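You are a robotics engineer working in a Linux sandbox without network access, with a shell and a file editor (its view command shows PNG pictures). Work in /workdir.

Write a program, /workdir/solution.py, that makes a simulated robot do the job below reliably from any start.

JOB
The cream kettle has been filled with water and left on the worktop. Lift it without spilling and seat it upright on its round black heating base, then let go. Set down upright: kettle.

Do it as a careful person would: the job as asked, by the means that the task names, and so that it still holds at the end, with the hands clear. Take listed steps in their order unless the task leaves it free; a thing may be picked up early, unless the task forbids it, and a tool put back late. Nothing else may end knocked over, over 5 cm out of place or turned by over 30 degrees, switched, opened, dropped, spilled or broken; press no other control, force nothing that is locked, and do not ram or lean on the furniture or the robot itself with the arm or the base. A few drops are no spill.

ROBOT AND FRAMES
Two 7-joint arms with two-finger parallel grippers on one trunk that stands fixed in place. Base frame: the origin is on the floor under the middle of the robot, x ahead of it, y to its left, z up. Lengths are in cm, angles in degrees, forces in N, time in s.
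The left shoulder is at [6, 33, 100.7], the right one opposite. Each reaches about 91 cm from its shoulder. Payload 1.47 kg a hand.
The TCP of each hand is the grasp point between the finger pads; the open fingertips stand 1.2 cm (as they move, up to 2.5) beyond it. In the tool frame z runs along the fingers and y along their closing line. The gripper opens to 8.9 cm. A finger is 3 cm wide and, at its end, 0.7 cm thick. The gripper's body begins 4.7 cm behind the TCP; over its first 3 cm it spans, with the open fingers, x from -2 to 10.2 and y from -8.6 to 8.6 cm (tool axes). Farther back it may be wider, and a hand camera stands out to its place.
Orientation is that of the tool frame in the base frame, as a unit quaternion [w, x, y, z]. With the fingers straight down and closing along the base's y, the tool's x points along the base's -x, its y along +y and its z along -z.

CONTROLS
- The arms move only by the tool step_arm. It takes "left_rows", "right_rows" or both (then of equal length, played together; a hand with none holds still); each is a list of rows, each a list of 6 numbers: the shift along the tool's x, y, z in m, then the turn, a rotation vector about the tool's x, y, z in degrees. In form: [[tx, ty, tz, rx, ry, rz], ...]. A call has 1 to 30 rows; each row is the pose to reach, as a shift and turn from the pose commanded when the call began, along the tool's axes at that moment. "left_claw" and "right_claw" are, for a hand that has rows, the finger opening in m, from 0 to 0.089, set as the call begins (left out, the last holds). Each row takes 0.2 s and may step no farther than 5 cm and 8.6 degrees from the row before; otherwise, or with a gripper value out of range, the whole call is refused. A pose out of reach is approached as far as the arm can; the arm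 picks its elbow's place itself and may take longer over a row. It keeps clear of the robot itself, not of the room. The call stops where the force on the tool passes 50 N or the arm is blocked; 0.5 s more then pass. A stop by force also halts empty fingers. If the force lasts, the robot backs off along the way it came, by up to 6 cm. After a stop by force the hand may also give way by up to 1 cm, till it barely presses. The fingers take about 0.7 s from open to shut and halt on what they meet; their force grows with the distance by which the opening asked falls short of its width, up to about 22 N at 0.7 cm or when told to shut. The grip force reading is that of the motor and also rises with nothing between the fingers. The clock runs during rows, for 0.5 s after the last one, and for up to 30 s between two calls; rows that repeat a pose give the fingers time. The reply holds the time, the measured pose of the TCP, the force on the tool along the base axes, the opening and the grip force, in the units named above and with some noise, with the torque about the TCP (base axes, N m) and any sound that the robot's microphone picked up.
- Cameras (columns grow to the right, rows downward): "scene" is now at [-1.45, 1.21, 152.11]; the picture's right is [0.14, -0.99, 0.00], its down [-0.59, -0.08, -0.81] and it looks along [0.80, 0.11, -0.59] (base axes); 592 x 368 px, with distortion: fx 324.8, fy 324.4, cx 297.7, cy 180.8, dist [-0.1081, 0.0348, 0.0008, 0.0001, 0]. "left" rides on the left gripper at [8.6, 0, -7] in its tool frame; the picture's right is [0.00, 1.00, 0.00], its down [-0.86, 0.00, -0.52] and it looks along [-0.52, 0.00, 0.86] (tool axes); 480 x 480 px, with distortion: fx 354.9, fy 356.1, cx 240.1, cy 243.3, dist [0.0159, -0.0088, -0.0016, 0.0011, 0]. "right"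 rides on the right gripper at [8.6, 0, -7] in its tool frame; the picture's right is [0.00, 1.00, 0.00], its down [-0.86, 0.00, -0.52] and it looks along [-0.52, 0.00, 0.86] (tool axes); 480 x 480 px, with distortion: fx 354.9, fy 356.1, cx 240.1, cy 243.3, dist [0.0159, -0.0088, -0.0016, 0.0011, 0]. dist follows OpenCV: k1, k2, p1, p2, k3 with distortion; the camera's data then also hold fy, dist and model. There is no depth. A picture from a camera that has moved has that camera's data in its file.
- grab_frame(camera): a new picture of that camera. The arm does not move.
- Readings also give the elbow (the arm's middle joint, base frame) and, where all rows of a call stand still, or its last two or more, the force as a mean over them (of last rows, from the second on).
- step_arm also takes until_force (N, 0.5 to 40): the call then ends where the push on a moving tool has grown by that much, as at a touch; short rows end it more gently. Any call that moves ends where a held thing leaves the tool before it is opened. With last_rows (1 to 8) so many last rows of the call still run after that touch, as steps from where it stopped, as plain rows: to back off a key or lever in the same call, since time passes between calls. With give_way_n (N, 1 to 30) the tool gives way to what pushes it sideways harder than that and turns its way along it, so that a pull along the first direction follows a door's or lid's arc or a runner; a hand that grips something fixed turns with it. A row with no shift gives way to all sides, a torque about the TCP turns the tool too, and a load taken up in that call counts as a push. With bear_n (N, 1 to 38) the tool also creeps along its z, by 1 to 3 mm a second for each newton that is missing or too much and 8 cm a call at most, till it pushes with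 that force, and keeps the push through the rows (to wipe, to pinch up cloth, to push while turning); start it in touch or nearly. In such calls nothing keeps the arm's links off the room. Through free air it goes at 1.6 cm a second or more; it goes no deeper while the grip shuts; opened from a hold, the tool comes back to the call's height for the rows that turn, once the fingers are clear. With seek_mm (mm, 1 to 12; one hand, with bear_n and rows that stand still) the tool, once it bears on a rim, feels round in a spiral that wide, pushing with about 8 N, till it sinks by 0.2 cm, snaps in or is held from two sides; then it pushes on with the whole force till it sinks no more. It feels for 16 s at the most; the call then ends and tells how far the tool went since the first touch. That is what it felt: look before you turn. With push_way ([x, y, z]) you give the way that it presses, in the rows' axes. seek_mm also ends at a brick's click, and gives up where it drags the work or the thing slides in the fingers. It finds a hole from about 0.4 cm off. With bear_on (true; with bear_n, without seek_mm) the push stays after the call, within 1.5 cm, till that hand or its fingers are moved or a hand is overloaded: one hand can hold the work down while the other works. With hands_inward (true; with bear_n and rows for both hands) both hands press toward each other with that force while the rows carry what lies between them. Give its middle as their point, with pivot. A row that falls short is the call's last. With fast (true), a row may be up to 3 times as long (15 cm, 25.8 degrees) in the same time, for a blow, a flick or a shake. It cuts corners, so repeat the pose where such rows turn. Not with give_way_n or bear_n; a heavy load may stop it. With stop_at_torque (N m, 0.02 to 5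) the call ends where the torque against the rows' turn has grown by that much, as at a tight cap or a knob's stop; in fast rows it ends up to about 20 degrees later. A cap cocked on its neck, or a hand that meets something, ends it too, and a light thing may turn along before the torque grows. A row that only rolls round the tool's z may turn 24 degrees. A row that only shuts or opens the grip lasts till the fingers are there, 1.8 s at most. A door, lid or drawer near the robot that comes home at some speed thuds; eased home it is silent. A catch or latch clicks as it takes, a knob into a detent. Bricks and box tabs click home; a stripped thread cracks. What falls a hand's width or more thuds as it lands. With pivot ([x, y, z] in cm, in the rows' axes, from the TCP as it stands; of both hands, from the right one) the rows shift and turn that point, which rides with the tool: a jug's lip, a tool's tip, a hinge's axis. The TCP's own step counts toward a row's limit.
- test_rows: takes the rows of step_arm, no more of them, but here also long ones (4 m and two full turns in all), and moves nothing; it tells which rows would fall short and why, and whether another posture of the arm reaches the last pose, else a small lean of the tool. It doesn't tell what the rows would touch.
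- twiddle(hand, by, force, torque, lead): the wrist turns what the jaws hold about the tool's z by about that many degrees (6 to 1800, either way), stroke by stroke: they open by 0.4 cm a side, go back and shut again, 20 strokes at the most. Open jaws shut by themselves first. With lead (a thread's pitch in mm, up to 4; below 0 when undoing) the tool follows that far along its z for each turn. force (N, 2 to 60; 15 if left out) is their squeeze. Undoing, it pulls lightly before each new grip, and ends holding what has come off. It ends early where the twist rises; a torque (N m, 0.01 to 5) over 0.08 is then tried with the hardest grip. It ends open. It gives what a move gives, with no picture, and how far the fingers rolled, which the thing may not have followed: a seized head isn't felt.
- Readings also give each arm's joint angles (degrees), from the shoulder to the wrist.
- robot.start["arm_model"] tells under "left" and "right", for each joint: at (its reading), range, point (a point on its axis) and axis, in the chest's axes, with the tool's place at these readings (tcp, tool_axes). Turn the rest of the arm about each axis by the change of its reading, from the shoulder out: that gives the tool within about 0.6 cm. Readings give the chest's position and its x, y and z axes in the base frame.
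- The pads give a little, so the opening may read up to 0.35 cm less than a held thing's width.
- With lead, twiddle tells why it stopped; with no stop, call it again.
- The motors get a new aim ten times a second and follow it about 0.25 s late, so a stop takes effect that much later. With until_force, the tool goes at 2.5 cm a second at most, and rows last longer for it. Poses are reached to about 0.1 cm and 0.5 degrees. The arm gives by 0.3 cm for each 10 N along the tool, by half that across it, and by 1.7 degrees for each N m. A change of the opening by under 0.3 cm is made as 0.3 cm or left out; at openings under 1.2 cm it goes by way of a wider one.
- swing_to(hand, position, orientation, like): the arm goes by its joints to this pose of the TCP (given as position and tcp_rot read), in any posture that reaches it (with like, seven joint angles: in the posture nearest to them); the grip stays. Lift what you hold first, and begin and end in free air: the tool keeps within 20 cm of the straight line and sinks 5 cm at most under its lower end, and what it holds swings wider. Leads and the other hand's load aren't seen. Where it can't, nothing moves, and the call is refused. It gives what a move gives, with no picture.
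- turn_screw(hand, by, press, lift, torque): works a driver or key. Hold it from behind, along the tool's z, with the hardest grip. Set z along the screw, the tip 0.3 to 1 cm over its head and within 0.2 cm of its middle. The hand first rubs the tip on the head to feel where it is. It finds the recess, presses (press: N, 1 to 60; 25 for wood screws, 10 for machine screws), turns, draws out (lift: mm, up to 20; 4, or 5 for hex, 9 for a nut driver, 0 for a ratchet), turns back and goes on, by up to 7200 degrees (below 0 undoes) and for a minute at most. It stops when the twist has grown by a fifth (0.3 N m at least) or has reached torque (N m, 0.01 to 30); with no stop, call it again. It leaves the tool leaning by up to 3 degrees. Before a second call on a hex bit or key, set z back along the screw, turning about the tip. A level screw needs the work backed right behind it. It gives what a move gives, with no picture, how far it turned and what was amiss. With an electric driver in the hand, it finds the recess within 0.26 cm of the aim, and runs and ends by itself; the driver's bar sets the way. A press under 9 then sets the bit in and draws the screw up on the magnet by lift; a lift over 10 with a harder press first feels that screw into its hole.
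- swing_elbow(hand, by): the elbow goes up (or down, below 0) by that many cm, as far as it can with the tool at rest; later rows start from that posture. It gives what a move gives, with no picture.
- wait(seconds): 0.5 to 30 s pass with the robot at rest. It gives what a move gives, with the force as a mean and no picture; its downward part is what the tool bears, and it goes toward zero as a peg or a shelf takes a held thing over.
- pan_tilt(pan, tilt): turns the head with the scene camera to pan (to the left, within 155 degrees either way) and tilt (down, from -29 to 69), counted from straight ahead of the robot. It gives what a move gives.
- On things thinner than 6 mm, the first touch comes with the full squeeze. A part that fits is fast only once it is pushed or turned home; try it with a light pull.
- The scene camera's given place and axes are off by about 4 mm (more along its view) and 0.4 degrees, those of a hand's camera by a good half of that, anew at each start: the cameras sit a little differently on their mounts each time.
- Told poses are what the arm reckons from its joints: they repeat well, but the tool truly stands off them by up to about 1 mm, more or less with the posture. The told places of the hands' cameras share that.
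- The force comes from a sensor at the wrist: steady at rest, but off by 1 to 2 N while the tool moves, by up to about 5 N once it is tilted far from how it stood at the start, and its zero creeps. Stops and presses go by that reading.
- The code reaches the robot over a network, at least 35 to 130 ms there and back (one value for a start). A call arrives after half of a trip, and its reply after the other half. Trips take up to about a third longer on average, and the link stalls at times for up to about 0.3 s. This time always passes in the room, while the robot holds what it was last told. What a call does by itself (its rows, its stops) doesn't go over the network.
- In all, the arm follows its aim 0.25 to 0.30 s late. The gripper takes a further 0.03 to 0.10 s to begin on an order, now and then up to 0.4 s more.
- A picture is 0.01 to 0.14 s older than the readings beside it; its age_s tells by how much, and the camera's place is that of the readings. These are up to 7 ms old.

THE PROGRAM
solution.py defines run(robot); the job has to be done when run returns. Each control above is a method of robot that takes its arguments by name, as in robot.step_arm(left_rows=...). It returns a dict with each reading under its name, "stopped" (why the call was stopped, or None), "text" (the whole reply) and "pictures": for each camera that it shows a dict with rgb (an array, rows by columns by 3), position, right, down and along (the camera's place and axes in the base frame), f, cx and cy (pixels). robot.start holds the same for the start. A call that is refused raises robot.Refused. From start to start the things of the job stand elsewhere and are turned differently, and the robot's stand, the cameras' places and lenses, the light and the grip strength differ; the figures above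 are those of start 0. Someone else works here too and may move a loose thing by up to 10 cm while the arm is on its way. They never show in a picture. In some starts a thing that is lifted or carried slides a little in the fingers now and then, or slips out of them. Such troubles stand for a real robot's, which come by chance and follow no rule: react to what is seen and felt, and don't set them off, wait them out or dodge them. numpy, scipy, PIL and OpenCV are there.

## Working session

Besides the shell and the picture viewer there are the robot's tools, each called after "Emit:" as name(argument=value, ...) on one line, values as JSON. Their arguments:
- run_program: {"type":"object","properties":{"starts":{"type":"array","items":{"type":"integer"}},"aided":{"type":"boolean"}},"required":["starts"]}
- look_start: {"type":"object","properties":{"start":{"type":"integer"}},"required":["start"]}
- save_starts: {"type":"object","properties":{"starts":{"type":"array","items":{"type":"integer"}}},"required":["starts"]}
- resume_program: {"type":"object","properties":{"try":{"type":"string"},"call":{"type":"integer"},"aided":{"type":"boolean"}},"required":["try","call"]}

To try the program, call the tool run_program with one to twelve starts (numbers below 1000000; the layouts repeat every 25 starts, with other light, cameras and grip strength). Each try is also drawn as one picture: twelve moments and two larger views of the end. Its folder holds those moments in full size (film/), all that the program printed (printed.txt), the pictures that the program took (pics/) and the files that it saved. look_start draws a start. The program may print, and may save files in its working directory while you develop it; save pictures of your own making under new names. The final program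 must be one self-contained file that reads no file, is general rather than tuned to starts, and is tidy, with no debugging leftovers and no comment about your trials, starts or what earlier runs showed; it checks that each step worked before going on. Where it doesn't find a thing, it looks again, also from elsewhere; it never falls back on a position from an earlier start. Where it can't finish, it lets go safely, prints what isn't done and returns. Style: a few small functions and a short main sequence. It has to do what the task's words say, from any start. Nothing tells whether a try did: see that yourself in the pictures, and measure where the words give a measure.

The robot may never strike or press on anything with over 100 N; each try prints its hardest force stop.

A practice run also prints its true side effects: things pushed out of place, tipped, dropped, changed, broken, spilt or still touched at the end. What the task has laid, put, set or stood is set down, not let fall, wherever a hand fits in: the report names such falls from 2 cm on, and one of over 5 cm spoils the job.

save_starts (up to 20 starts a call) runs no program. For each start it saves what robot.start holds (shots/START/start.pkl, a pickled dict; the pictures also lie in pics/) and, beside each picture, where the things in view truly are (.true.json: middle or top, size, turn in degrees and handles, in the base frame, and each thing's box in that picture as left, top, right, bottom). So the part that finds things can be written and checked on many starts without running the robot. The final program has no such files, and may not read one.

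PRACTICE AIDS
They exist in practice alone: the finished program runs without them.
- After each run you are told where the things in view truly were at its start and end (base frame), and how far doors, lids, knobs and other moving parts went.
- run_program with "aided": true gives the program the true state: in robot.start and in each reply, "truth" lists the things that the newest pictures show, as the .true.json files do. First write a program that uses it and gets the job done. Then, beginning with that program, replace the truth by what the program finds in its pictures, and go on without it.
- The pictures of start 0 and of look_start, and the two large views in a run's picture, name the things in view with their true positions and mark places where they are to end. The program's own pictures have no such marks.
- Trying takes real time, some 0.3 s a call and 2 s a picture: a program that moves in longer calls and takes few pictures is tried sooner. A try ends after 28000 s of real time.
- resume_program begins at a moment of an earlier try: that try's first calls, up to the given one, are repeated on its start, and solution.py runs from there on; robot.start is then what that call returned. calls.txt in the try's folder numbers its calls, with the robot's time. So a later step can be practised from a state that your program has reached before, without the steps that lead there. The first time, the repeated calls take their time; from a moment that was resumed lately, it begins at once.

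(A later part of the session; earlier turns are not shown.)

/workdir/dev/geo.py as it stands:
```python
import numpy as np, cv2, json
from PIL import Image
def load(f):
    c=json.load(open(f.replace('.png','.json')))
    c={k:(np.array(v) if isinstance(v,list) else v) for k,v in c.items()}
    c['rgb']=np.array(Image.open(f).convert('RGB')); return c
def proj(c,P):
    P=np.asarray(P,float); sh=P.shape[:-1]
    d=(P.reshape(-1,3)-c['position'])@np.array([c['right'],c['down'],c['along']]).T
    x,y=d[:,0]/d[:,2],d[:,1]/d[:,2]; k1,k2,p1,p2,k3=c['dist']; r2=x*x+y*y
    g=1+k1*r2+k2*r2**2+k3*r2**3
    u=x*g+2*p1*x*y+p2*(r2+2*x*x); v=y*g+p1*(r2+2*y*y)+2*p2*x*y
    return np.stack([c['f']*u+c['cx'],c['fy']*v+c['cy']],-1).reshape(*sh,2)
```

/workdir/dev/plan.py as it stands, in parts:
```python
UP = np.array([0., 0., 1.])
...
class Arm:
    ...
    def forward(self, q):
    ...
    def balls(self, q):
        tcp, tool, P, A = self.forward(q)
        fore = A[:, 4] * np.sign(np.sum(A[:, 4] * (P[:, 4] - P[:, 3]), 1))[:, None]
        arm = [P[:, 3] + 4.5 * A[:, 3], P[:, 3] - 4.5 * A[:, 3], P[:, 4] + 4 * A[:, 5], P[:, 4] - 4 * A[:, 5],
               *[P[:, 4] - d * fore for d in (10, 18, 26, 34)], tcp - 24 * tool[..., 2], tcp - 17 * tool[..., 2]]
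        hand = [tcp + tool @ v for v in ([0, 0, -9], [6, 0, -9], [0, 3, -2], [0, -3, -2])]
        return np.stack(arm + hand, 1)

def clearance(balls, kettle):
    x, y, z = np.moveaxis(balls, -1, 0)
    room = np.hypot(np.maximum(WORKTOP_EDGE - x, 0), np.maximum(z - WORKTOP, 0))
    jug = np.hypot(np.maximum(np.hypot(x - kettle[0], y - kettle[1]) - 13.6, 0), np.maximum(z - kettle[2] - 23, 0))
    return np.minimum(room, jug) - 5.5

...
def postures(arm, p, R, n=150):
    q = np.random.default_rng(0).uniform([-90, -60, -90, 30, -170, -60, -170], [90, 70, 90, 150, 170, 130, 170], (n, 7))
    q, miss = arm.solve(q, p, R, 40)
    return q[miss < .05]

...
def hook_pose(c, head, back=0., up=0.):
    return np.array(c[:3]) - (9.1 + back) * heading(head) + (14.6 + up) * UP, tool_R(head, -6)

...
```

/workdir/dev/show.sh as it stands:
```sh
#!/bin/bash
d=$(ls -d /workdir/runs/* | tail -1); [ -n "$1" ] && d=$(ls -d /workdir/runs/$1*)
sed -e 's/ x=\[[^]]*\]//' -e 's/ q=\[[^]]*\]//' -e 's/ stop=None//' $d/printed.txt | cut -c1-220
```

```bash
cd /workdir; dev/show.sh | sed -e 's/ gf=.*stop=/ stop=/' | cut -c1-150 | head -60
```

```text
right 1.0694888707463226 [  83.   -8.  -44.  114.  130.   33. -138.] [  25.   73.  -48.   34.  152.   45. -106.]
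line t=1.8 p=[ 31.96  18.45 129.99] z=[ 0.002  0.    -1.   ] F=[0.1, 0.1, 0.1] T=[-0.01, 0.0, 0.0] gap=8.88 gf=0.0
line t=3.0 p=[ 31.97 -13.17 130.01] z=[ 0.002  0.    -1.   ] F=[-0.6, 0.5, -0.8] T=[-0.06, -0.09, 0.0] gap=8.88 gf=0.1
swing t=5.7 p=[ 39.98  58.03 128.05] z=[ 0.608 -0.781 -0.141] F=[1.6, -0.2, -1.4] T=[-0.17, -0.13, -0.16] gap=8.88 gf=0.0
swing t=9.1 p=[ 51.92   8.93 123.56] z=[0.433 0.895 0.103] F=[0.0, 0.1, 0.2] T=[-0.04, 0.03, 0.0] gap=8.88 gf=0.1
go t=11.9 p=[ 52.65  10.3  105.61] z=[0.442 0.89  0.108] F=[-0.2, 0.1, 0.3] T=[-0.05, 0.04, -0.03] gap=8.88 gf=0.0
go t=14.5 p=[ 56.31  17.97 105.67] z=[0.437 0.894 0.104] F=[-0.1, 0.0, 0.2] T=[-0.03, 0.03, -0.02] gap=5.99 gf=0.1
line t=16.5 p=[ 56.27  18.13 105.59] z=[0.433 0.895 0.104] F=[1.4, 2.6, 0.0] T=[-0.01, 0.03, 0.02] gap=1.4 gf=24.3
go t=19.3 p=[ 56.31  17.87 109.73] z=[0.434 0.895 0.1  ] F=[-0.3, 0.0, -14.4] T=[-0.87, 0.45, -0.05] gap=1.24 gf=25.0
   kettle ([58.9, 22.9, 104.6], -116.0, 1, [94.5, 114.7]) lid [60.3, 25.6, 114.6] base ([98.2, -0.4, 92.1], 0)
go t=25.1 p=[ 91.85  -6.68 107.82] z=[0.73  0.678 0.09 ] F=[0.0, -0.2, -11.6] T=[-0.55, 0.54, 0.07] gap=1.19 gf=24.9
   kettle ([96.1, -2.8, 102.7], -137.0, 2, [92.5, 112.8]) lid [98.5, -0.9, 112.7] base ([98.2, -0.4, 92.1], 0)
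line t=29.9 p=[ 71.28  26.44 118.21] z=[ 0.706 -0.704 -0.082] F=[1.7, -0.5, -1.3] T=[-0.14, -0.15, -0.12] gap=8.88 gf=0.0
   kettle ([96.1, -2.8, 102.6], -137.0, 1, [92.5, 112.7]) lid [98.4, -0.8, 112.6] base ([98.2, -0.4, 92.1], 0)
== offset 0
go t=31.3 p=[ 91.87  -6.7  107.55] z=[0.721 0.685 0.106] F=[0.6, -0.4, -9.4] T=[-0.34, 0.17, 0.0] gap=1.19 stop=stopped in row 1 (right hand): the arm
   kettle ([96.1, -2.8, 102.6], -137.0, 1, [92.6, 112.5]) lid [98.3, -0.8, 112.6] base ([98.2, -0.4, 92.1], 0)
go t=33.7 p=[ 91.46  -6.55 107.31] z=[0.725 0.679 0.119] F=[-0.1, -0.9, -3.0] T=[-0.71, 0.63, 0.01] gap=1.19 stop=stopped in row 8 (right hand): the f
   kettle ([95.9, -2.6, 102.4], -137.0, 0, [92.6, 112.2]) lid [97.9, -0.8, 112.5] base ([98.2, -0.4, 92.1], 0)
t=35.0 p=[ 91.47  -6.56 107.31] z=[0.722 0.681 0.121] F=[-1.1, -0.1, -4.4] T=[-0.7, 0.67, -0.01] gap=1.19 gf=24.9
line t=38.2 p=[ 91.5   -6.68 106.79] z=[0.721 0.682 0.123] F=[-0.1, -0.1, 0.2] T=[-0.04, 0.05, 0.01] gap=5.97 gf=0.1
   kettle ([95.9, -2.8, 102.4], -137.0, 0, [92.6, 112.2]) lid [98.0, -0.9, 112.5] base ([98.2, -0.4, 92.1], 0)
line t=40.3 p=[ 91.5   -6.69 106.77] z=[0.723 0.681 0.114] F=[0.0, 0.1, 0.2] T=[-0.07, 0.09, -0.01] gap=1.24 gf=25.2
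go t=42.0 p=[ 91.77  -6.71 107.67] z=[0.729 0.681 0.072] F=[-0.8, -0.7, -10.8] T=[-0.48, 0.56, 0.06] gap=1.24 gf=24.6
== offset 0.4
go t=43.5 p=[ 91.42  -6.14 107.57] z=[0.72  0.69  0.077] F=[-1.6, -0.8, -5.3] T=[0.09, -0.06, -0.01] gap=1.24 stop=stopped in row 2 (right hand): the 
   kettle ([95.7, -2.4, 102.8], -137.0, 2, [92.6, 113.0]) lid [98.1, -0.2, 112.8] base ([98.2, -0.4, 92.1], 0)
go t=45.9 p=[ 91.32  -6.31 106.77] z=[0.723 0.681 0.112] F=[2.9, -0.4, 5.7] T=[-0.09, 0.24, 0.01] gap=1.19 gf=24.4
   kettle ([95.7, -2.3, 102.4], -137.0, 0, [92.6, 112.2]) lid [97.8, -0.5, 112.5] base ([98.2, -0.4, 92.2], 0)
t=47.1 p=[ 91.31  -6.31 106.77] z=[0.723 0.681 0.112] F=[2.3, -0.6, 5.9] T=[-0.1, 0.25, -0.07] gap=1.19 gf=24.9
line t=49.6 p=[ 91.33  -6.34 106.79] z=[0.722 0.683 0.11 ] F=[-0.2, -0.1, 0.2] T=[-0.04, 0.06, -0.01] gap=6.05 gf=0.0
   kettle ([95.7, -2.3, 102.4], -137.0, 0, [92.6, 112.2]) lid [97.8, -0.5, 112.5] base ([98.2, -0.4, 92.1], 0)
line t=51.8 p=[ 91.33  -6.33 106.79] z=[0.723 0.682 0.111] F=[-0.3, 0.2, 0.0] T=[-0.01, 0.02, -0.03] gap=1.24 gf=24.4
go t=53.6 p=[ 91.39  -6.48 107.7 ] z=[0.725 0.685 0.075] F=[-0.1, -0.6, -11.0] T=[-0.36, 0.28, -0.11] gap=1.24 gf=24.8
== offset 0.8
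go t=55.0 p=[ 91.23  -6.02 107.32] z=[0.716 0.691 0.099] F=[-0.9, -0.5, -8.5] T=[-0.27, 0.13, 0.03] gap=1.24 stop=stopped in row 1 (right hand): the a
   kettle ([95.4, -2.1, 102.7], -136.0, 2, [92.5, 112.8]) lid [97.8, -0.1, 112.7] base ([98.2, -0.4, 92.1], 0)
go t=57.5 p=[ 91.05  -6.11 106.84] z=[0.721 0.682 0.121] F=[-0.4, -1.0, -3.2] T=[-0.3, 0.17, -0.05] gap=1.24 stop=stopped in row 7 (right hand): the f
   kettle ([95.4, -2.2, 102.4], -137.0, 0, [92.6, 112.2]) lid [97.5, -0.3, 112.5] base ([98.2, -0.4, 92.1], 0)
t=58.7 p=[ 91.11  -6.04 106.86] z=[0.722 0.681 0.123] F=[-1.8, -1.4, -4.1] T=[-0.04, 0.05, -0.04] gap=1.24 gf=24.9
line t=61.0 p=[ 91.06  -6.05 106.89] z=[0.721 0.682 0.119] F=[-0.3, -0.2, 0.0] T=[-0.01, 0.03, -0.01] gap=6.05 gf=0.1
   kettle ([95.5, -2.1, 102.4], -137.0, 0, [92.6, 112.2]) lid [97.6, -0.2, 112.5] base ([98.2, -0.4, 92.1], 0)
line t=63.1 p=[ 91.1   -6.03 106.86] z=[0.722 0.681 0.121] F=[-0.3, -0.5, -0.1] T=[-0.06, 0.03, 0.02] gap=1.24 gf=24.5
go t=64.8 p=[ 91.25  -5.98 107.95] z=[0.726 0.685 0.06 ] F=[0.2, -0.1, -11.2] T=[-0.49, 0.51, -0.01] gap=1.24 gf=24.9
== offset 1.3
go t=66.1 p=[ 90.89  -5.74 107.58] z=[0.72  0.688 0.084] F=[0.2, -0.1, -9.7] T=[-0.41, 0.49, 0.06] gap=1.24 stop=stopped in row 1 (right hand): the ar
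   kettle ([95.2, -1.9, 102.8], -137.0, 2, [92.5, 113.0]) lid [97.6, 0.2, 112.8] base ([98.2, -0.4, 92.1], 0)
go t=68.5 p=[ 90.73  -5.76 106.87] z=[0.723 0.679 0.124] F=[1.2, -3.2, 0.2] T=[0.05, 0.16, -0.08] gap=1.24 gf=25.2
   kettle ([95.3, -2.0, 102.4], -139.0, 0, [92.6, 112.2]) lid [97.4, -0.2, 112.5] base ([98.0, -0.3, 92.1], 0)
t=69.7 p=[ 90.72  -5.75 106.87] z=[0.725 0.677 0.124] F=[1.0, -3.0, 0.2] T=[0.05, 0.16, -0.11] gap=1.24 gf=24.6
line t=72.4 p=[ 90.68  -5.8  106.89] z=[0.723 0.68  0.127] F=[-0.2, 0.0, 0.3] T=[-0.05, 0.07, -0.01] gap=6.05 gf=0.0
   kettle ([95.3, -2.0, 102.4], -139.0, 0, [92.6, 112.2]) lid [97.4, -0.1, 112.5] base ([98.0, -0.3, 92.1], 0)
line t=74.6 p=[ 90.68  -5.75 106.89] z=[0.723 0.679 0.125] F=[0.3, -0.1, 0.2] T=[-0.08, 0.03, 0.1] gap=1.24 gf=25.3
go t=76.0 p=[ 90.78  -5.71 108.01] z=[0.719 0.693 0.059] F=[-0.6, -0.7, -10.8] T=[-0.41, 0.47, 0.01] gap=1.19 gf=25.0
go t=77.0 p=[ 91.54  -6.36 107.65] z=[0.727 0.681 0.088] F=[0.6, 0.1, -10.9] T=[-0.36, 0.34, -0.01] gap=1.24 gf=24.6
go t=79.2 p=[ 91.38  -6.72 107.26] z=[0.72  0.685 0.112] F=[-1.0, -0.8, -10.6] T=[-0.37, 0.38, -0.09] gap=1.24 gf=24.8
line t=81.1 p=[ 91.18  -6.66 108.89] z=[0.714 0.685 0.144] F=[0.1, -0.1, -0.1] T=[-0.01, 0.01, 0.03] gap=6.05 gf=0.0
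go t=82.8 p=[ 84.11 -13.42 107.63] z=[0.721 0.684 0.109] F=[-0.2, -0.5, 0.0] T=[-0.01, 0.02, 0.02] gap=6.05 gf=0.1
   kettle ([96.5, -3.7, 102.4], -139.0, 0, [92.6, 112.2]) lid [98.6, -1.9, 112.5] base ([98.6, -1.3, 92.1], 0)
   kettle ([96.5, -3.7, 102.4], -139.0, 0, [92.6, 112.2]) lid [98.6, -1.9, 112.5] base ([98.6, -1.3, 92.1], 0)
```

```bash
cd /workdir; cat >> dev/plan.py <<'EOF'

def shoulder_load(arm, q, weight=14., ahead=8.6):
    tcp, tool, P, A = arm.forward(q)
    fore = A[:, 4] * np.sign(np.sum(A[:, 4] * (P[:, 4] - P[:, 3]), 1))[:, None]
    upper = A[:, 2] * np.sign(np.sum(A[:, 2] * (P[:, 3] - P[:, 1]), 1))[:, None]
    z = tool[..., 2]
    parts = [(18.3, P[:, 1] + 12.9 * upper), (16.1, P[:, 3] - .8 * upper), (16.9, P[:, 4] - 22.7 * fore), (13, P[:, 4] - 2.6 * fore),
             (13, tcp - 21.4 * z + .15 * (P[:, 4] - tcp + 24.7 * z)), (10, tcp - 11 * z), (weight, tcp + ahead * z)]
    moment = sum(w * np.cross(p - P[:, 1], UP) for w, p in parts) / 100
    return np.abs(np.sum(moment * A[:, 1], 1)), np.abs(np.sum(moment * A[:, 2], 1))
EOF
cat > /tmp/a.py <<'EOF'
import sys,pickle,time,re
exec(open('dev/base.py').read()); exec(open('dev/plan.py').read())
np.set_printoptions(precision=0,suppress=True,linewidth=200)
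s=pickle.load(open('shots/12/start.pkl','rb')); A={h:Arm(s,h) for h in ('left','right')}
for l in open('runs/009_start12/printed.txt'):
    m=re.search(r'^go t=(\S+).* F=(\[.*?\]) T=(\[.*?\]).* q=(\[.*?\])',l)
    if m and eval(m[2])[2]<-8:
        F=-eval(m[2])[2]+.1; T=np.hypot(*eval(m[3])[:2]); print(m[1],F,[float(x[0].round(1)) for x in shoulder_load(A['right'],np.array([eval(m[4])]),F,100*T/F)],m[4])
for h,base in (('right',(98.2,-.4)),('left',(98.8,.8)),('left',(98.2,4.6)),('right',(98.2,-5.4))):
  sh=A[h].points[0]; az=np.degrees(np.arctan2(base[1]-sh[1],base[0]-sh[0]))
  for dh in (-24,-18,-12,-6,0,6,12,18,24):
    q=postures(A[h],*hook_pose([*base,94.3],az+dh),600)
    lim=np.minimum(q-A[h].limits[:,0],A[h].limits[:,1]-q).min(1); cl=clearance(A[h].balls(q)[:,:10],[0,200,0]).min(1)
    ok=(lim>12)&(cl>2.5); q=q[ok]
    if not len(q): continue
    t2,t3=shoulder_load(A[h],q); i=t2.argmin(); print(h,base,dh,len(q),'t2 %.1f (max %.1f) t3 %.1f clear %.1f'%(t2[i],t2.max(),t3[i],cl[ok][i]),q[i])
EOF
python3 /tmp/a.py
```

```text
19.3 14.5 [33.0, 6.8] [74.5, 22.2, -39.6, 107.9, 148.6, 52.9, -141.7]
25.1 11.7 [50.0, 6.2] [22.8, 74.0, -44.3, 29.2, 146.6, 41.4, -103.4]
31.3 9.5 [47.8, 5.5] [21.6, 74.9, -42.4, 27.7, 146.6, 41.9, -105.1]
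42.0 10.9 [49.2, 6.0] [22.8, 72.9, -41.7, 30.6, 143.4, 41.6, -103.8]
53.6 11.1 [48.8, 6.6] [23.8, 70.1, -38.7, 35.1, 142.0, 42.7, -107.0]
55.0 8.6 [46.5, 6.0] [23.5, 70.1, -36.4, 35.5, 143.1, 43.5, -109.4]
64.8 11.299999999999999 [49.2, 6.1] [23.7, 69.6, -36.8, 34.6, 139.1, 41.4, -105.6]
66.1 9.799999999999999 [47.6, 6.2] [24.2, 67.7, -34.2, 38.4, 140.7, 42.9, -110.3]
76.0 10.9 [48.4, 6.3] [24.4, 66.9, -34.3, 38.5, 137.6, 42.2, -107.9]
77.0 11.0 [49.0, 5.3] [22.0, 70.7, -34.0, 32.4, 139.6, 40.7, -108.2]
79.2 10.7 [48.6, 5.5] [22.0, 69.2, -32.2, 36.1, 141.4, 43.3, -112.6]
right (98.2, -0.4) -24 270 t2 51.1 (max 52.9) t3 13.3 clear 6.4 [ 42.  85. -91.  34.  -7.  12.  94.]
right (98.2, -0.4) -18 138 t2 50.0 (max 52.0) t3 15.9 clear 7.1 [ 44.  85. -94.  44. -10.  -1.  99.]
right (98.2, -0.4) -12 106 t2 49.8 (max 51.6) t3 13.0 clear 9.3 [   2.   68.   53.   45. -162.   32.  114.]
right (98.2, -0.4) -6 67 t2 50.6 (max 51.5) t3 13.3 clear 5.8 [ 37.  86. -94.  43.   3. -19.  90.]
right (98.2, -0.4) 0 45 t2 52.1 (max 52.4) t3 6.3 clear 7.3 [  25.   87. -105.   28.    4.  -21.  101.]
right (98.2, -0.4) 6 52 t2 50.6 (max 51.5) t3 13.2 clear 6.9 [  2.  87.  99.  43.   1. -19. -98.]
right (98.2, -0.4) 12 115 t2 49.7 (max 51.6) t3 13.3 clear 9.2 [-143.  -69.  126.   45.  163.   32. -113.]
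right (98.2, -0.4) 18 147 t2 50.0 (max 52.0) t3 15.9 clear 7.2 [  -5.   85.   93.   44.   11.   -1. -100.]
right (98.2, -0.4) 24 163 t2 51.2 (max 52.6) t3 13.3 clear 6.3 [ -3.  85.  92.  34.   6.  12. -93.]
left (98.8, 0.8) -18 147 t2 50.7 (max 52.3) t3 14.2 clear 6.8 [ -3.  85.  93.  39.   8.   1. -97.]
left (98.8, 0.8) -12 122 t2 50.4 (max 52.0) t3 12.5 clear 8.9 [-145.  -71.  125.   41.  163.   31. -112.]
left (98.8, 0.8) -6 91 t2 51.2 (max 52.1) t3 7.7 clear 9.9 [  30.   67.  -33.   34.  162.   18. -132.]
left (98.8, 0.8) 6 83 t2 51.2 (max 52.0) t3 8.0 clear 9.9 [   8.   67.   35.   34. -163.   18.  131.]
left (98.8, 0.8) 12 114 t2 50.4 (max 52.0) t3 12.5 clear 8.9 [   3.   71.   55.   40. -163.   31.  112.]
left (98.8, 0.8) 18 328 t2 50.8 (max 52.3) t3 14.2 clear 6.9 [ 41.  85. -93.  39.  -9.   1.  98.]
left (98.2, 4.6) -24 146 t2 48.5 (max 51.5) t3 18.5 clear 7.1 [ -13.   84.   91.   48.   14.    6. -100.]
left (98.2, 4.6) -18 135 t2 47.8 (max 50.9) t3 19.5 clear 6.8 [-13.  86.  95.  54.   7.  -6. -97.]
left (98.2, 4.6) -12 102 t2 47.9 (max 50.5) t3 18.9 clear 5.9 [-10.  87.  95.  56.  -1. -16. -91.]
left (98.2, 4.6) -6 59 t2 48.6 (max 52.0) t3 17.0 clear 5.1 [ -6.  85.  90.  53.  -4. -24. -84.]
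left (98.2, 4.6) 0 44 t2 50.0 (max 51.5) t3 13.5 clear 5.3 [ 33.  85. -89.  46.   2. -30.  86.]
left (98.2, 4.6) 6 80 t2 48.6 (max 51.9) t3 17.0 clear 4.9 [ 40.  85. -89.  53.   5. -24.  82.]
left (98.2, 4.6) 12 97 t2 47.9 (max 50.5) t3 15.1 clear 9.7 [  -4.   64.   54.   54. -163.   36.  117.]
left (98.2, 4.6) 18 130 t2 47.8 (max 50.9) t3 19.4 clear 7.1 [ 47.  86. -96.  54.  -9.  -6.  99.]
left (98.2, 4.6) 24 151 t2 48.5 (max 51.5) t3 18.5 clear 6.9 [ 47.  84. -92.  48. -11.   6.  97.]
right (98.2, -5.4) -24 145 t2 48.1 (max 51.3) t3 19.1 clear 7.1 [ 48.  84. -92.  50. -13.   5.  99.]
right (98.2, -5.4) -18 132 t2 47.4 (max 50.7) t3 19.9 clear 7.0 [ 48.  86. -96.  56.  -7.  -7.  98.]
right (98.2, -5.4) -12 96 t2 47.5 (max 50.3) t3 19.3 clear 6.0 [ 45.  87. -95.  57.   1. -17.  91.]
right (98.2, -5.4) -6 75 t2 48.3 (max 51.8) t3 17.5 clear 4.9 [ 41.  85. -89.  55.   4. -25.  83.]
right (98.2, -5.4) 0 40 t2 49.6 (max 51.0) t3 14.1 clear 5.4 [ 34.  85. -90.  48.   2. -31.  87.]
right (98.2, -5.4) 6 76 t2 48.3 (max 51.9) t3 17.5 clear 5.1 [ -7.  85.  90.  55.  -4. -25. -84.]
right (98.2, -5.4) 12 97 t2 47.5 (max 50.3) t3 19.3 clear 5.9 [-12.  87.  95.  57.  -1. -17. -91.]
right (98.2, -5.4) 18 135 t2 47.4 (max 50.7) t3 19.9 clear 6.9 [-14.  86.  96.  56.   7.  -7. -97.]
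right (98.2, -5.4) 24 144 t2 48.1 (max 51.3) t3 19.0 clear 7.1 [-15.  84.  92.  50.  14.   5. -99.]
```

```bash
cd /workdir; cat > dev/vis.py <<'EOF'
import cv2
import numpy as np
from scipy.ndimage import map_coordinates, maximum_filter
from scipy.spatial.transform import Rotation as Rot

UP = np.array([0., 0., 1.])
WORKTOP = 91.0

def heading(degrees):
    angle = np.radians(degrees)
    return np.stack([np.cos(angle), np.sin(angle), 0 * angle], -1)

def rotation(place):
    return Rot.from_euler('zxy', np.asarray(place)[..., 3:], degrees=True).as_matrix()

def ring(radius, height, half, dark_inside=True, span=180):
    angles = np.arange(-span + 3., span, 6)
    tangents = heading(angles + (90 if dark_inside else -90))
    return [[*(radius * heading(a) + height * UP), *t, 0, half] for a, t in zip(angles, tangents)]

def tube(corners, radius):
    line = np.array([[r, 0, h] for r, h in corners])
    return [[*(a + f * (b - a)), *(way * (b - a)), radius, 0] for a, b in zip(line, line[1:])
            for f in np.arange(.4, np.linalg.norm(b - a), .8) / np.linalg.norm(b - a) for way in (1, -1)]

BODY = np.array(ring(7.75, 1.2, 1, False) + ring(6.05, 19.3, -1, span=132) + ring(6.05, 20.0, 1, span=132))
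HANDLE = np.array(tube([(6.8, 17.85), (9.5, 18.1), (11.1, 17.4), (11.95, 15.8), (12.5, 7), (12, 5.3), (10.5, 4.4), (8.4, 3.9)], 1.16))
KETTLE = np.vstack([BODY, HANDLE])
BASE = np.array(ring(8.95, 2.3, 1) + ring(8.95, 0.1, -1))

def project(picture, points):
    x, y, depth = np.moveaxis((points - picture['position']) @ np.transpose([picture['right'], picture['down'], picture['along']]), -1, 0)
    x, y = np.clip(np.array([x, y]) / np.maximum(depth, 1e-3), -1.6, 1.6)
    k1, k2, p1, p2, k3 = picture['dist']
    r2 = x * x + y * y
    gain = 1 + r2 * (k1 + r2 * (k2 + r2 * k3))
    return np.stack([picture['cx'] + picture['f'] * (x * gain + 2 * p1 * x * y + p2 * (r2 + 2 * x * x)),
                     picture['cy'] + picture['fy'] * (y * gain + 2 * p2 * x * y + p1 * (r2 + 2 * y * y))], -1)

def behind_kettle(points, eye, kettle):
    ray, foot = eye - points, np.asarray(kettle)[..., None, :3]
    nearest = np.sum((foot - points)[..., :2] * ray[..., :2], -1) / np.sum(ray[..., :2] ** 2, -1)
    lid = (foot[..., 2] + 20.5 - points[..., 2]) / ray[..., 2]
    spot = points + np.clip(np.minimum(nearest, lid), 0, 1)[..., None] * ray - foot
    return (np.hypot(spot[..., 0], spot[..., 1]) < 8.1 - .08 * spot[..., 2]) & (spot[..., 2] > -.5)

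def outline(model, places, picture, kettle=None):
    R = np.swapaxes(rotation(places), -1, -2)
    points, eye = model[:, :3] @ R + places[..., None, :3], picture['position']
    normals = np.cross(model[:, 3:6] @ R, eye - points)
    normals /= np.linalg.norm(normals, axis=-1, keepdims=True)
    points = points + model[:, 6:7] * normals
    seen = normals[..., 2] * model[:, 7] >= 0
    if kettle is None:
        seen &= (model[:, 6] == 0) | ~behind_kettle(points, eye, places)
    else:
        seen &= ~behind_kettle(points, eye, kettle)
    pixels = project(picture, points)
    seen &= np.all((pixels > 4) & (pixels < np.array(picture['rgb'].shape[1::-1]) - 5), -1)
    return points, normals, seen

def brightness(picture):
    return cv2.GaussianBlur(picture['rgb'].astype(np.float32) @ np.float32([.6, .3, .1]), (0, 0), .7) + 6

def sample(image, pixels):
    return map_coordinates(image, [pixels[..., 1], pixels[..., 0]], order=1, mode='nearest')

def contrast(model, places, picture, kettle=None):
    points, normals, seen = outline(model, places, picture, kettle)
    image = np.log(brightness(picture))
    step = sample(image, project(picture, points + 1.3 * normals)) - sample(cv2.erode(image, np.ones((3, 3))), project(picture, points - .6 * normals))
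    return np.sum(np.clip(step, -.3, 1.) * seen, -1) / np.maximum(seen.sum(-1), len(model) / 4)

def search(model, pictures, height=WORKTOP, kettle=None):
    x, y = np.meshgrid(np.arange(48., 104), np.arange(-36., 60))
    places = np.zeros((x.size, 6))
    places[:, :3] = np.c_[x.ravel(), y.ravel(), np.full(x.size, height)]
    score = sum(maximum_filter(m, 3) + m for m in (contrast(model[::2], places, p, kettle).reshape(x.shape) for p in pictures))
    return places[score.argmax()], score

def edges(model, place, picture, kettle, reach):
    points, normals, seen = outline(model, place, picture, kettle)
    offsets = np.linspace(-1, 1, 41) * (reach + .5)
    profile = sample(brightness(picture), project(picture, points[:, None] + offsets[:, None] * normals[:, None]))
    rise = np.maximum(np.diff(profile), 0)
    peak = np.argmax(rise / np.sqrt(profile[:, 1:]) * np.exp(-.5 * (offsets[1:] / (reach + .3)) ** 2), 1)
    middle = (offsets[1:] + offsets[:-1]) / 2
    pixel = np.linalg.norm(place[:3] - picture['position']) / picture['f']
    window = np.abs(middle - middle[peak][:, None]) < 2.5 * pixel
    weight = window * rise ** 2 + 1e-9
    found = points + (weight @ middle / weight.sum(1))[:, None] * normals
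    dark, light = (sample(brightness(picture), project(picture, found + s * 2.5 * pixel * normals)) for s in (-1, 1))
    return found, normals, seen, light > 1.35 * dark

def fit(model, place, pictures, spread, kettle=None):
    prior, place = np.array(place, float), np.array(place, float)
    for reach in (1.6, 1.2, .8, .5, .3, .3):
        rows, misses, hits, total = [np.diag(1 / np.array(spread))], [(prior - place) / spread], 0, 0
        for picture in pictures:
            found, normals, seen, sharp = edges(model, place, picture, kettle, reach + (.5 if len(pictures) > 1 else 0))
            moved = outline(model, place + np.vstack([np.zeros(6), .01 * np.eye(6)]), picture)[0]
            miss = np.sum((found - moved[0]) * normals, 1)
            scale = np.linalg.norm(place[:3] - picture['position']) / 200
            weight = (seen & sharp) / scale / np.sqrt(1 + (miss / (reach / 2 + (.3 if len(pictures) > 1 else 0))) ** 4)
            rows.append(100 * np.sum((moved[1:] - moved[0]) * normals, 2).T * weight[:, None])
            misses.append(miss * weight)
            hits, total = hits + np.sum(seen & sharp & (np.abs(miss) < 1.5 * scale + (.3 if len(pictures) > 1 else 0))), total + seen.sum()
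        place += np.linalg.lstsq(np.vstack(rows), np.concatenate(misses), rcond=None)[0]
    return place, hits / max(total, 30)
EOF
cat > dev/draw.py <<'EOF'
def draw(pic, items, S=2, crop=None):
    im=(255*(pic['rgb']/255.)**.7).astype(np.uint8); im=cv2.resize(im,None,fx=S,fy=S,interpolation=cv2.INTER_CUBIC); allp=[]
    for model,place,kettle in items:
        place=np.array(place,float)
        P,N,seen=outline(model,place,pic,kettle); F,_,_,sharp=edges(model,place,pic,kettle,.3)
        for p,f,s,h in zip(project(pic,P),project(pic,F),seen,sharp):
            if s:
                allp.append(p); cv2.circle(im,tuple(np.round((p+.5)*S-.5).astype(int)),1,(0,255,0) if h else (255,0,255),-1)
                if h: cv2.circle(im,tuple(np.round((f+.5)*S-.5).astype(int)),0,(0,255,255),-1)
    if crop and allp:
        a=np.array(allp)*S; c=(a.min(0)+a.max(0))/2; w=(a.max(0)-a.min(0)).max()*.62
        M=np.array([[crop/2/w,0,crop/2-c[0]*crop/2/w],[0,crop/2/w,crop/2-c[1]*crop/2/w]]); im=cv2.warpAffine(im,M,(crop,crop),flags=cv2.INTER_LINEAR)
    elif crop: im=cv2.resize(im,(crop,crop))
    return im
def sheet(ims,n,name='/tmp/z.png'):
    h=max(i.shape[0] for i in ims); w=max(i.shape[1] for i in ims); W=np.zeros((h*((len(ims)+n-1)//n),w*n,3),np.uint8)
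    for k,i in enumerate(ims): W[(k//n)*h:(k//n)*h+i.shape[0],(k%n)*w:(k%n)*w+i.shape[1]]=i
    cv2.imwrite(name,W[...,::-1])
EOF
ls runs/008*/pics/*.png runs/009*/pics/*.png | tr '\n' ' '
cat > /tmp/a.py <<'EOF'
import sys,glob; sys.path.insert(0,'dev')
from geo import load
exec(open('dev/vis.py').read()); exec(open('dev/draw.py').read())
np.set_printoptions(precision=2,suppress=True,linewidth=200)
ims=[]
L=[('runs/002_start0/pics/003_left.png',[63.8,35.5,91,-117]),('runs/002_start0/pics/007_left.png',[63.8,35.5,91,-117]),('runs/002_start0/pics/010_right.png',[63.8,35.5,91,-117]),('runs/002_start0/pics/019_scene.png',[63.8,35.5,91,-117])]
L+=[(f,[59.1,8.15,91,17.6]) for f in sorted(glob.glob('runs/008*/pics/*left.png'))[1:2]]
L+=[(f,[60.4,26.1,91,-116]) for f in sorted(glob.glob('runs/009*/pics/*right.png'))[1:3]]
for f,t in L:
    pic=load(f); t=np.r_[t,0,0]
    p,s=fit(KETTLE,t+[.7,-.7,0,4,0,0],[pic],[9,9,.01,30,.01,.01]); p2,s2=fit(KETTLE,t+[.7,-.7,0,4,0,0],[pic],[9,9,2,30,5,5]); print(f,p-t,round(s,2),p2-t,round(s2,2))
    ims.append(draw(pic,[(KETTLE,p,None)],3,450))
pic=load(sorted(glob.glob('runs/009*/pics/*left.png'))[-1]); t=np.array([98.6,-1.9,92.6,-139,0,0]); tb=np.array([98.6,-1.3,91,0,0,0])
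p,s=fit(KETTLE,t,[pic],[9,9,.01,30,.01,.01]); pb,sb=fit(BASE,tb,[pic],[9,9,.01,.01,.01,.01],p); print(p-t,s,pb-tb,sb)
ims.append(draw(pic,[(KETTLE,p,None),(BASE,pb,p)],3,450))
sheet(ims,4)
EOF
python3 /tmp/a.py
```

```text
runs/008_start6/pics/000_left.png runs/008_start6/pics/000_right.png runs/008_start6/pics/000_scene.png runs/008_start6/pics/004_left.png runs/008_start6/pics/006_left.png runs/008_start6/pics/010_left.png runs/008_start6/pics/011_scene.png runs/008_start6/pics/013_scene.png runs/008_start6/pics/015_scene.png runs/008_start6/pics/017_scene.png runs/008_start6/pics/019_scene.png runs/008_start6/pics/021_scene.png runs/008_start6/pics/023_scene.png runs/008_start6/pics/025_scene.png runs/008_start6/pics/027_scene.png runs/008_start6/pics/029_scene.png runs/008_start6/pics/032_scene.png runs/009_start12/pics/000_left.png runs/009_start12/pics/000_right.png runs/009_start12/pics/000_scene.png runs/009_start12/pics/006_right.png runs/009_start12/pics/009_right.png runs/009_start12/pics/014_scene.png runs/009_start12/pics/017_scene.png runs/009_start12/pics/019_left.png runs/009_start12/pics/022_left.png runs/009_start12/pics/024_left.png runs/009_start12/pics/028_left.png runs/009_start12/pics/033_left.png runs/009_start12/pics/035_left.png runs/009_start12/pics/039_left.png runs/009_start12/pics/044_left.png runs/009_start12/pics/046_left.png runs/009_start12/pics/050_left.png runs/009_start12/pics/055_left.png runs/009_start12/pics/057_left.png runs/009_start12/pics/061_left.png runs/009_start12/pics/069_left.png runs/009_start12/pics/070_right.png runs/002_start0/pics/003_left.png [ 0.46 -0.29  0.   -1.21  0.    0.  ] 0.81 [ 0.33 -0.13  0.21 -1.52 -0.06 -0.23] 0.79
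runs/002_start0/pics/007_left.png [ 0.27 -0.13 -0.   -0.49 -0.    0.  ] 0.86 [ 0.22 -0.34 -0.24 -0.97 -0.75  0.86] 0.82
runs/002_start0/pics/010_right.png [ 0.68  0.73  0.   -0.39 -0.    0.  ] 0.91 [ 0.46  0.21  0.17  0.16 -1.78  0.1 ] 0.9
runs/002_start0/pics/019_scene.png [ 0.88  0.57 -0.    0.59  0.   -0.  ] 0.86 [ 1.54  1.06 -0.66  1.24  0.48  0.4 ] 0.87
runs/008_start6/pics/004_left.png [-0.45  0.21  0.    0.47  0.   -0.  ] 0.55 [ 0.13  0.52 -0.08  0.15  0.87 -1.66] 0.65
runs/009_start12/pics/006_right.png [ 0.04  0.52 -0.    1.05 -0.    0.  ] 0.77 [ 0.48  0.37 -0.72 -0.12 -1.81 -0.03] 0.82
runs/009_start12/pics/009_right.png [ 0.28  0.39  0.    5.05 -0.    0.  ] 0.48 [ 0.18  0.17 -0.46  6.01 -4.89  1.74] 0.49
[ 0.63 -0.47  0.   -1.09  0.    0.  ] 0.9173553719008265 [ 0.2 -0.1  0.  -0.   0.   0. ] 0.8918918918918919
```

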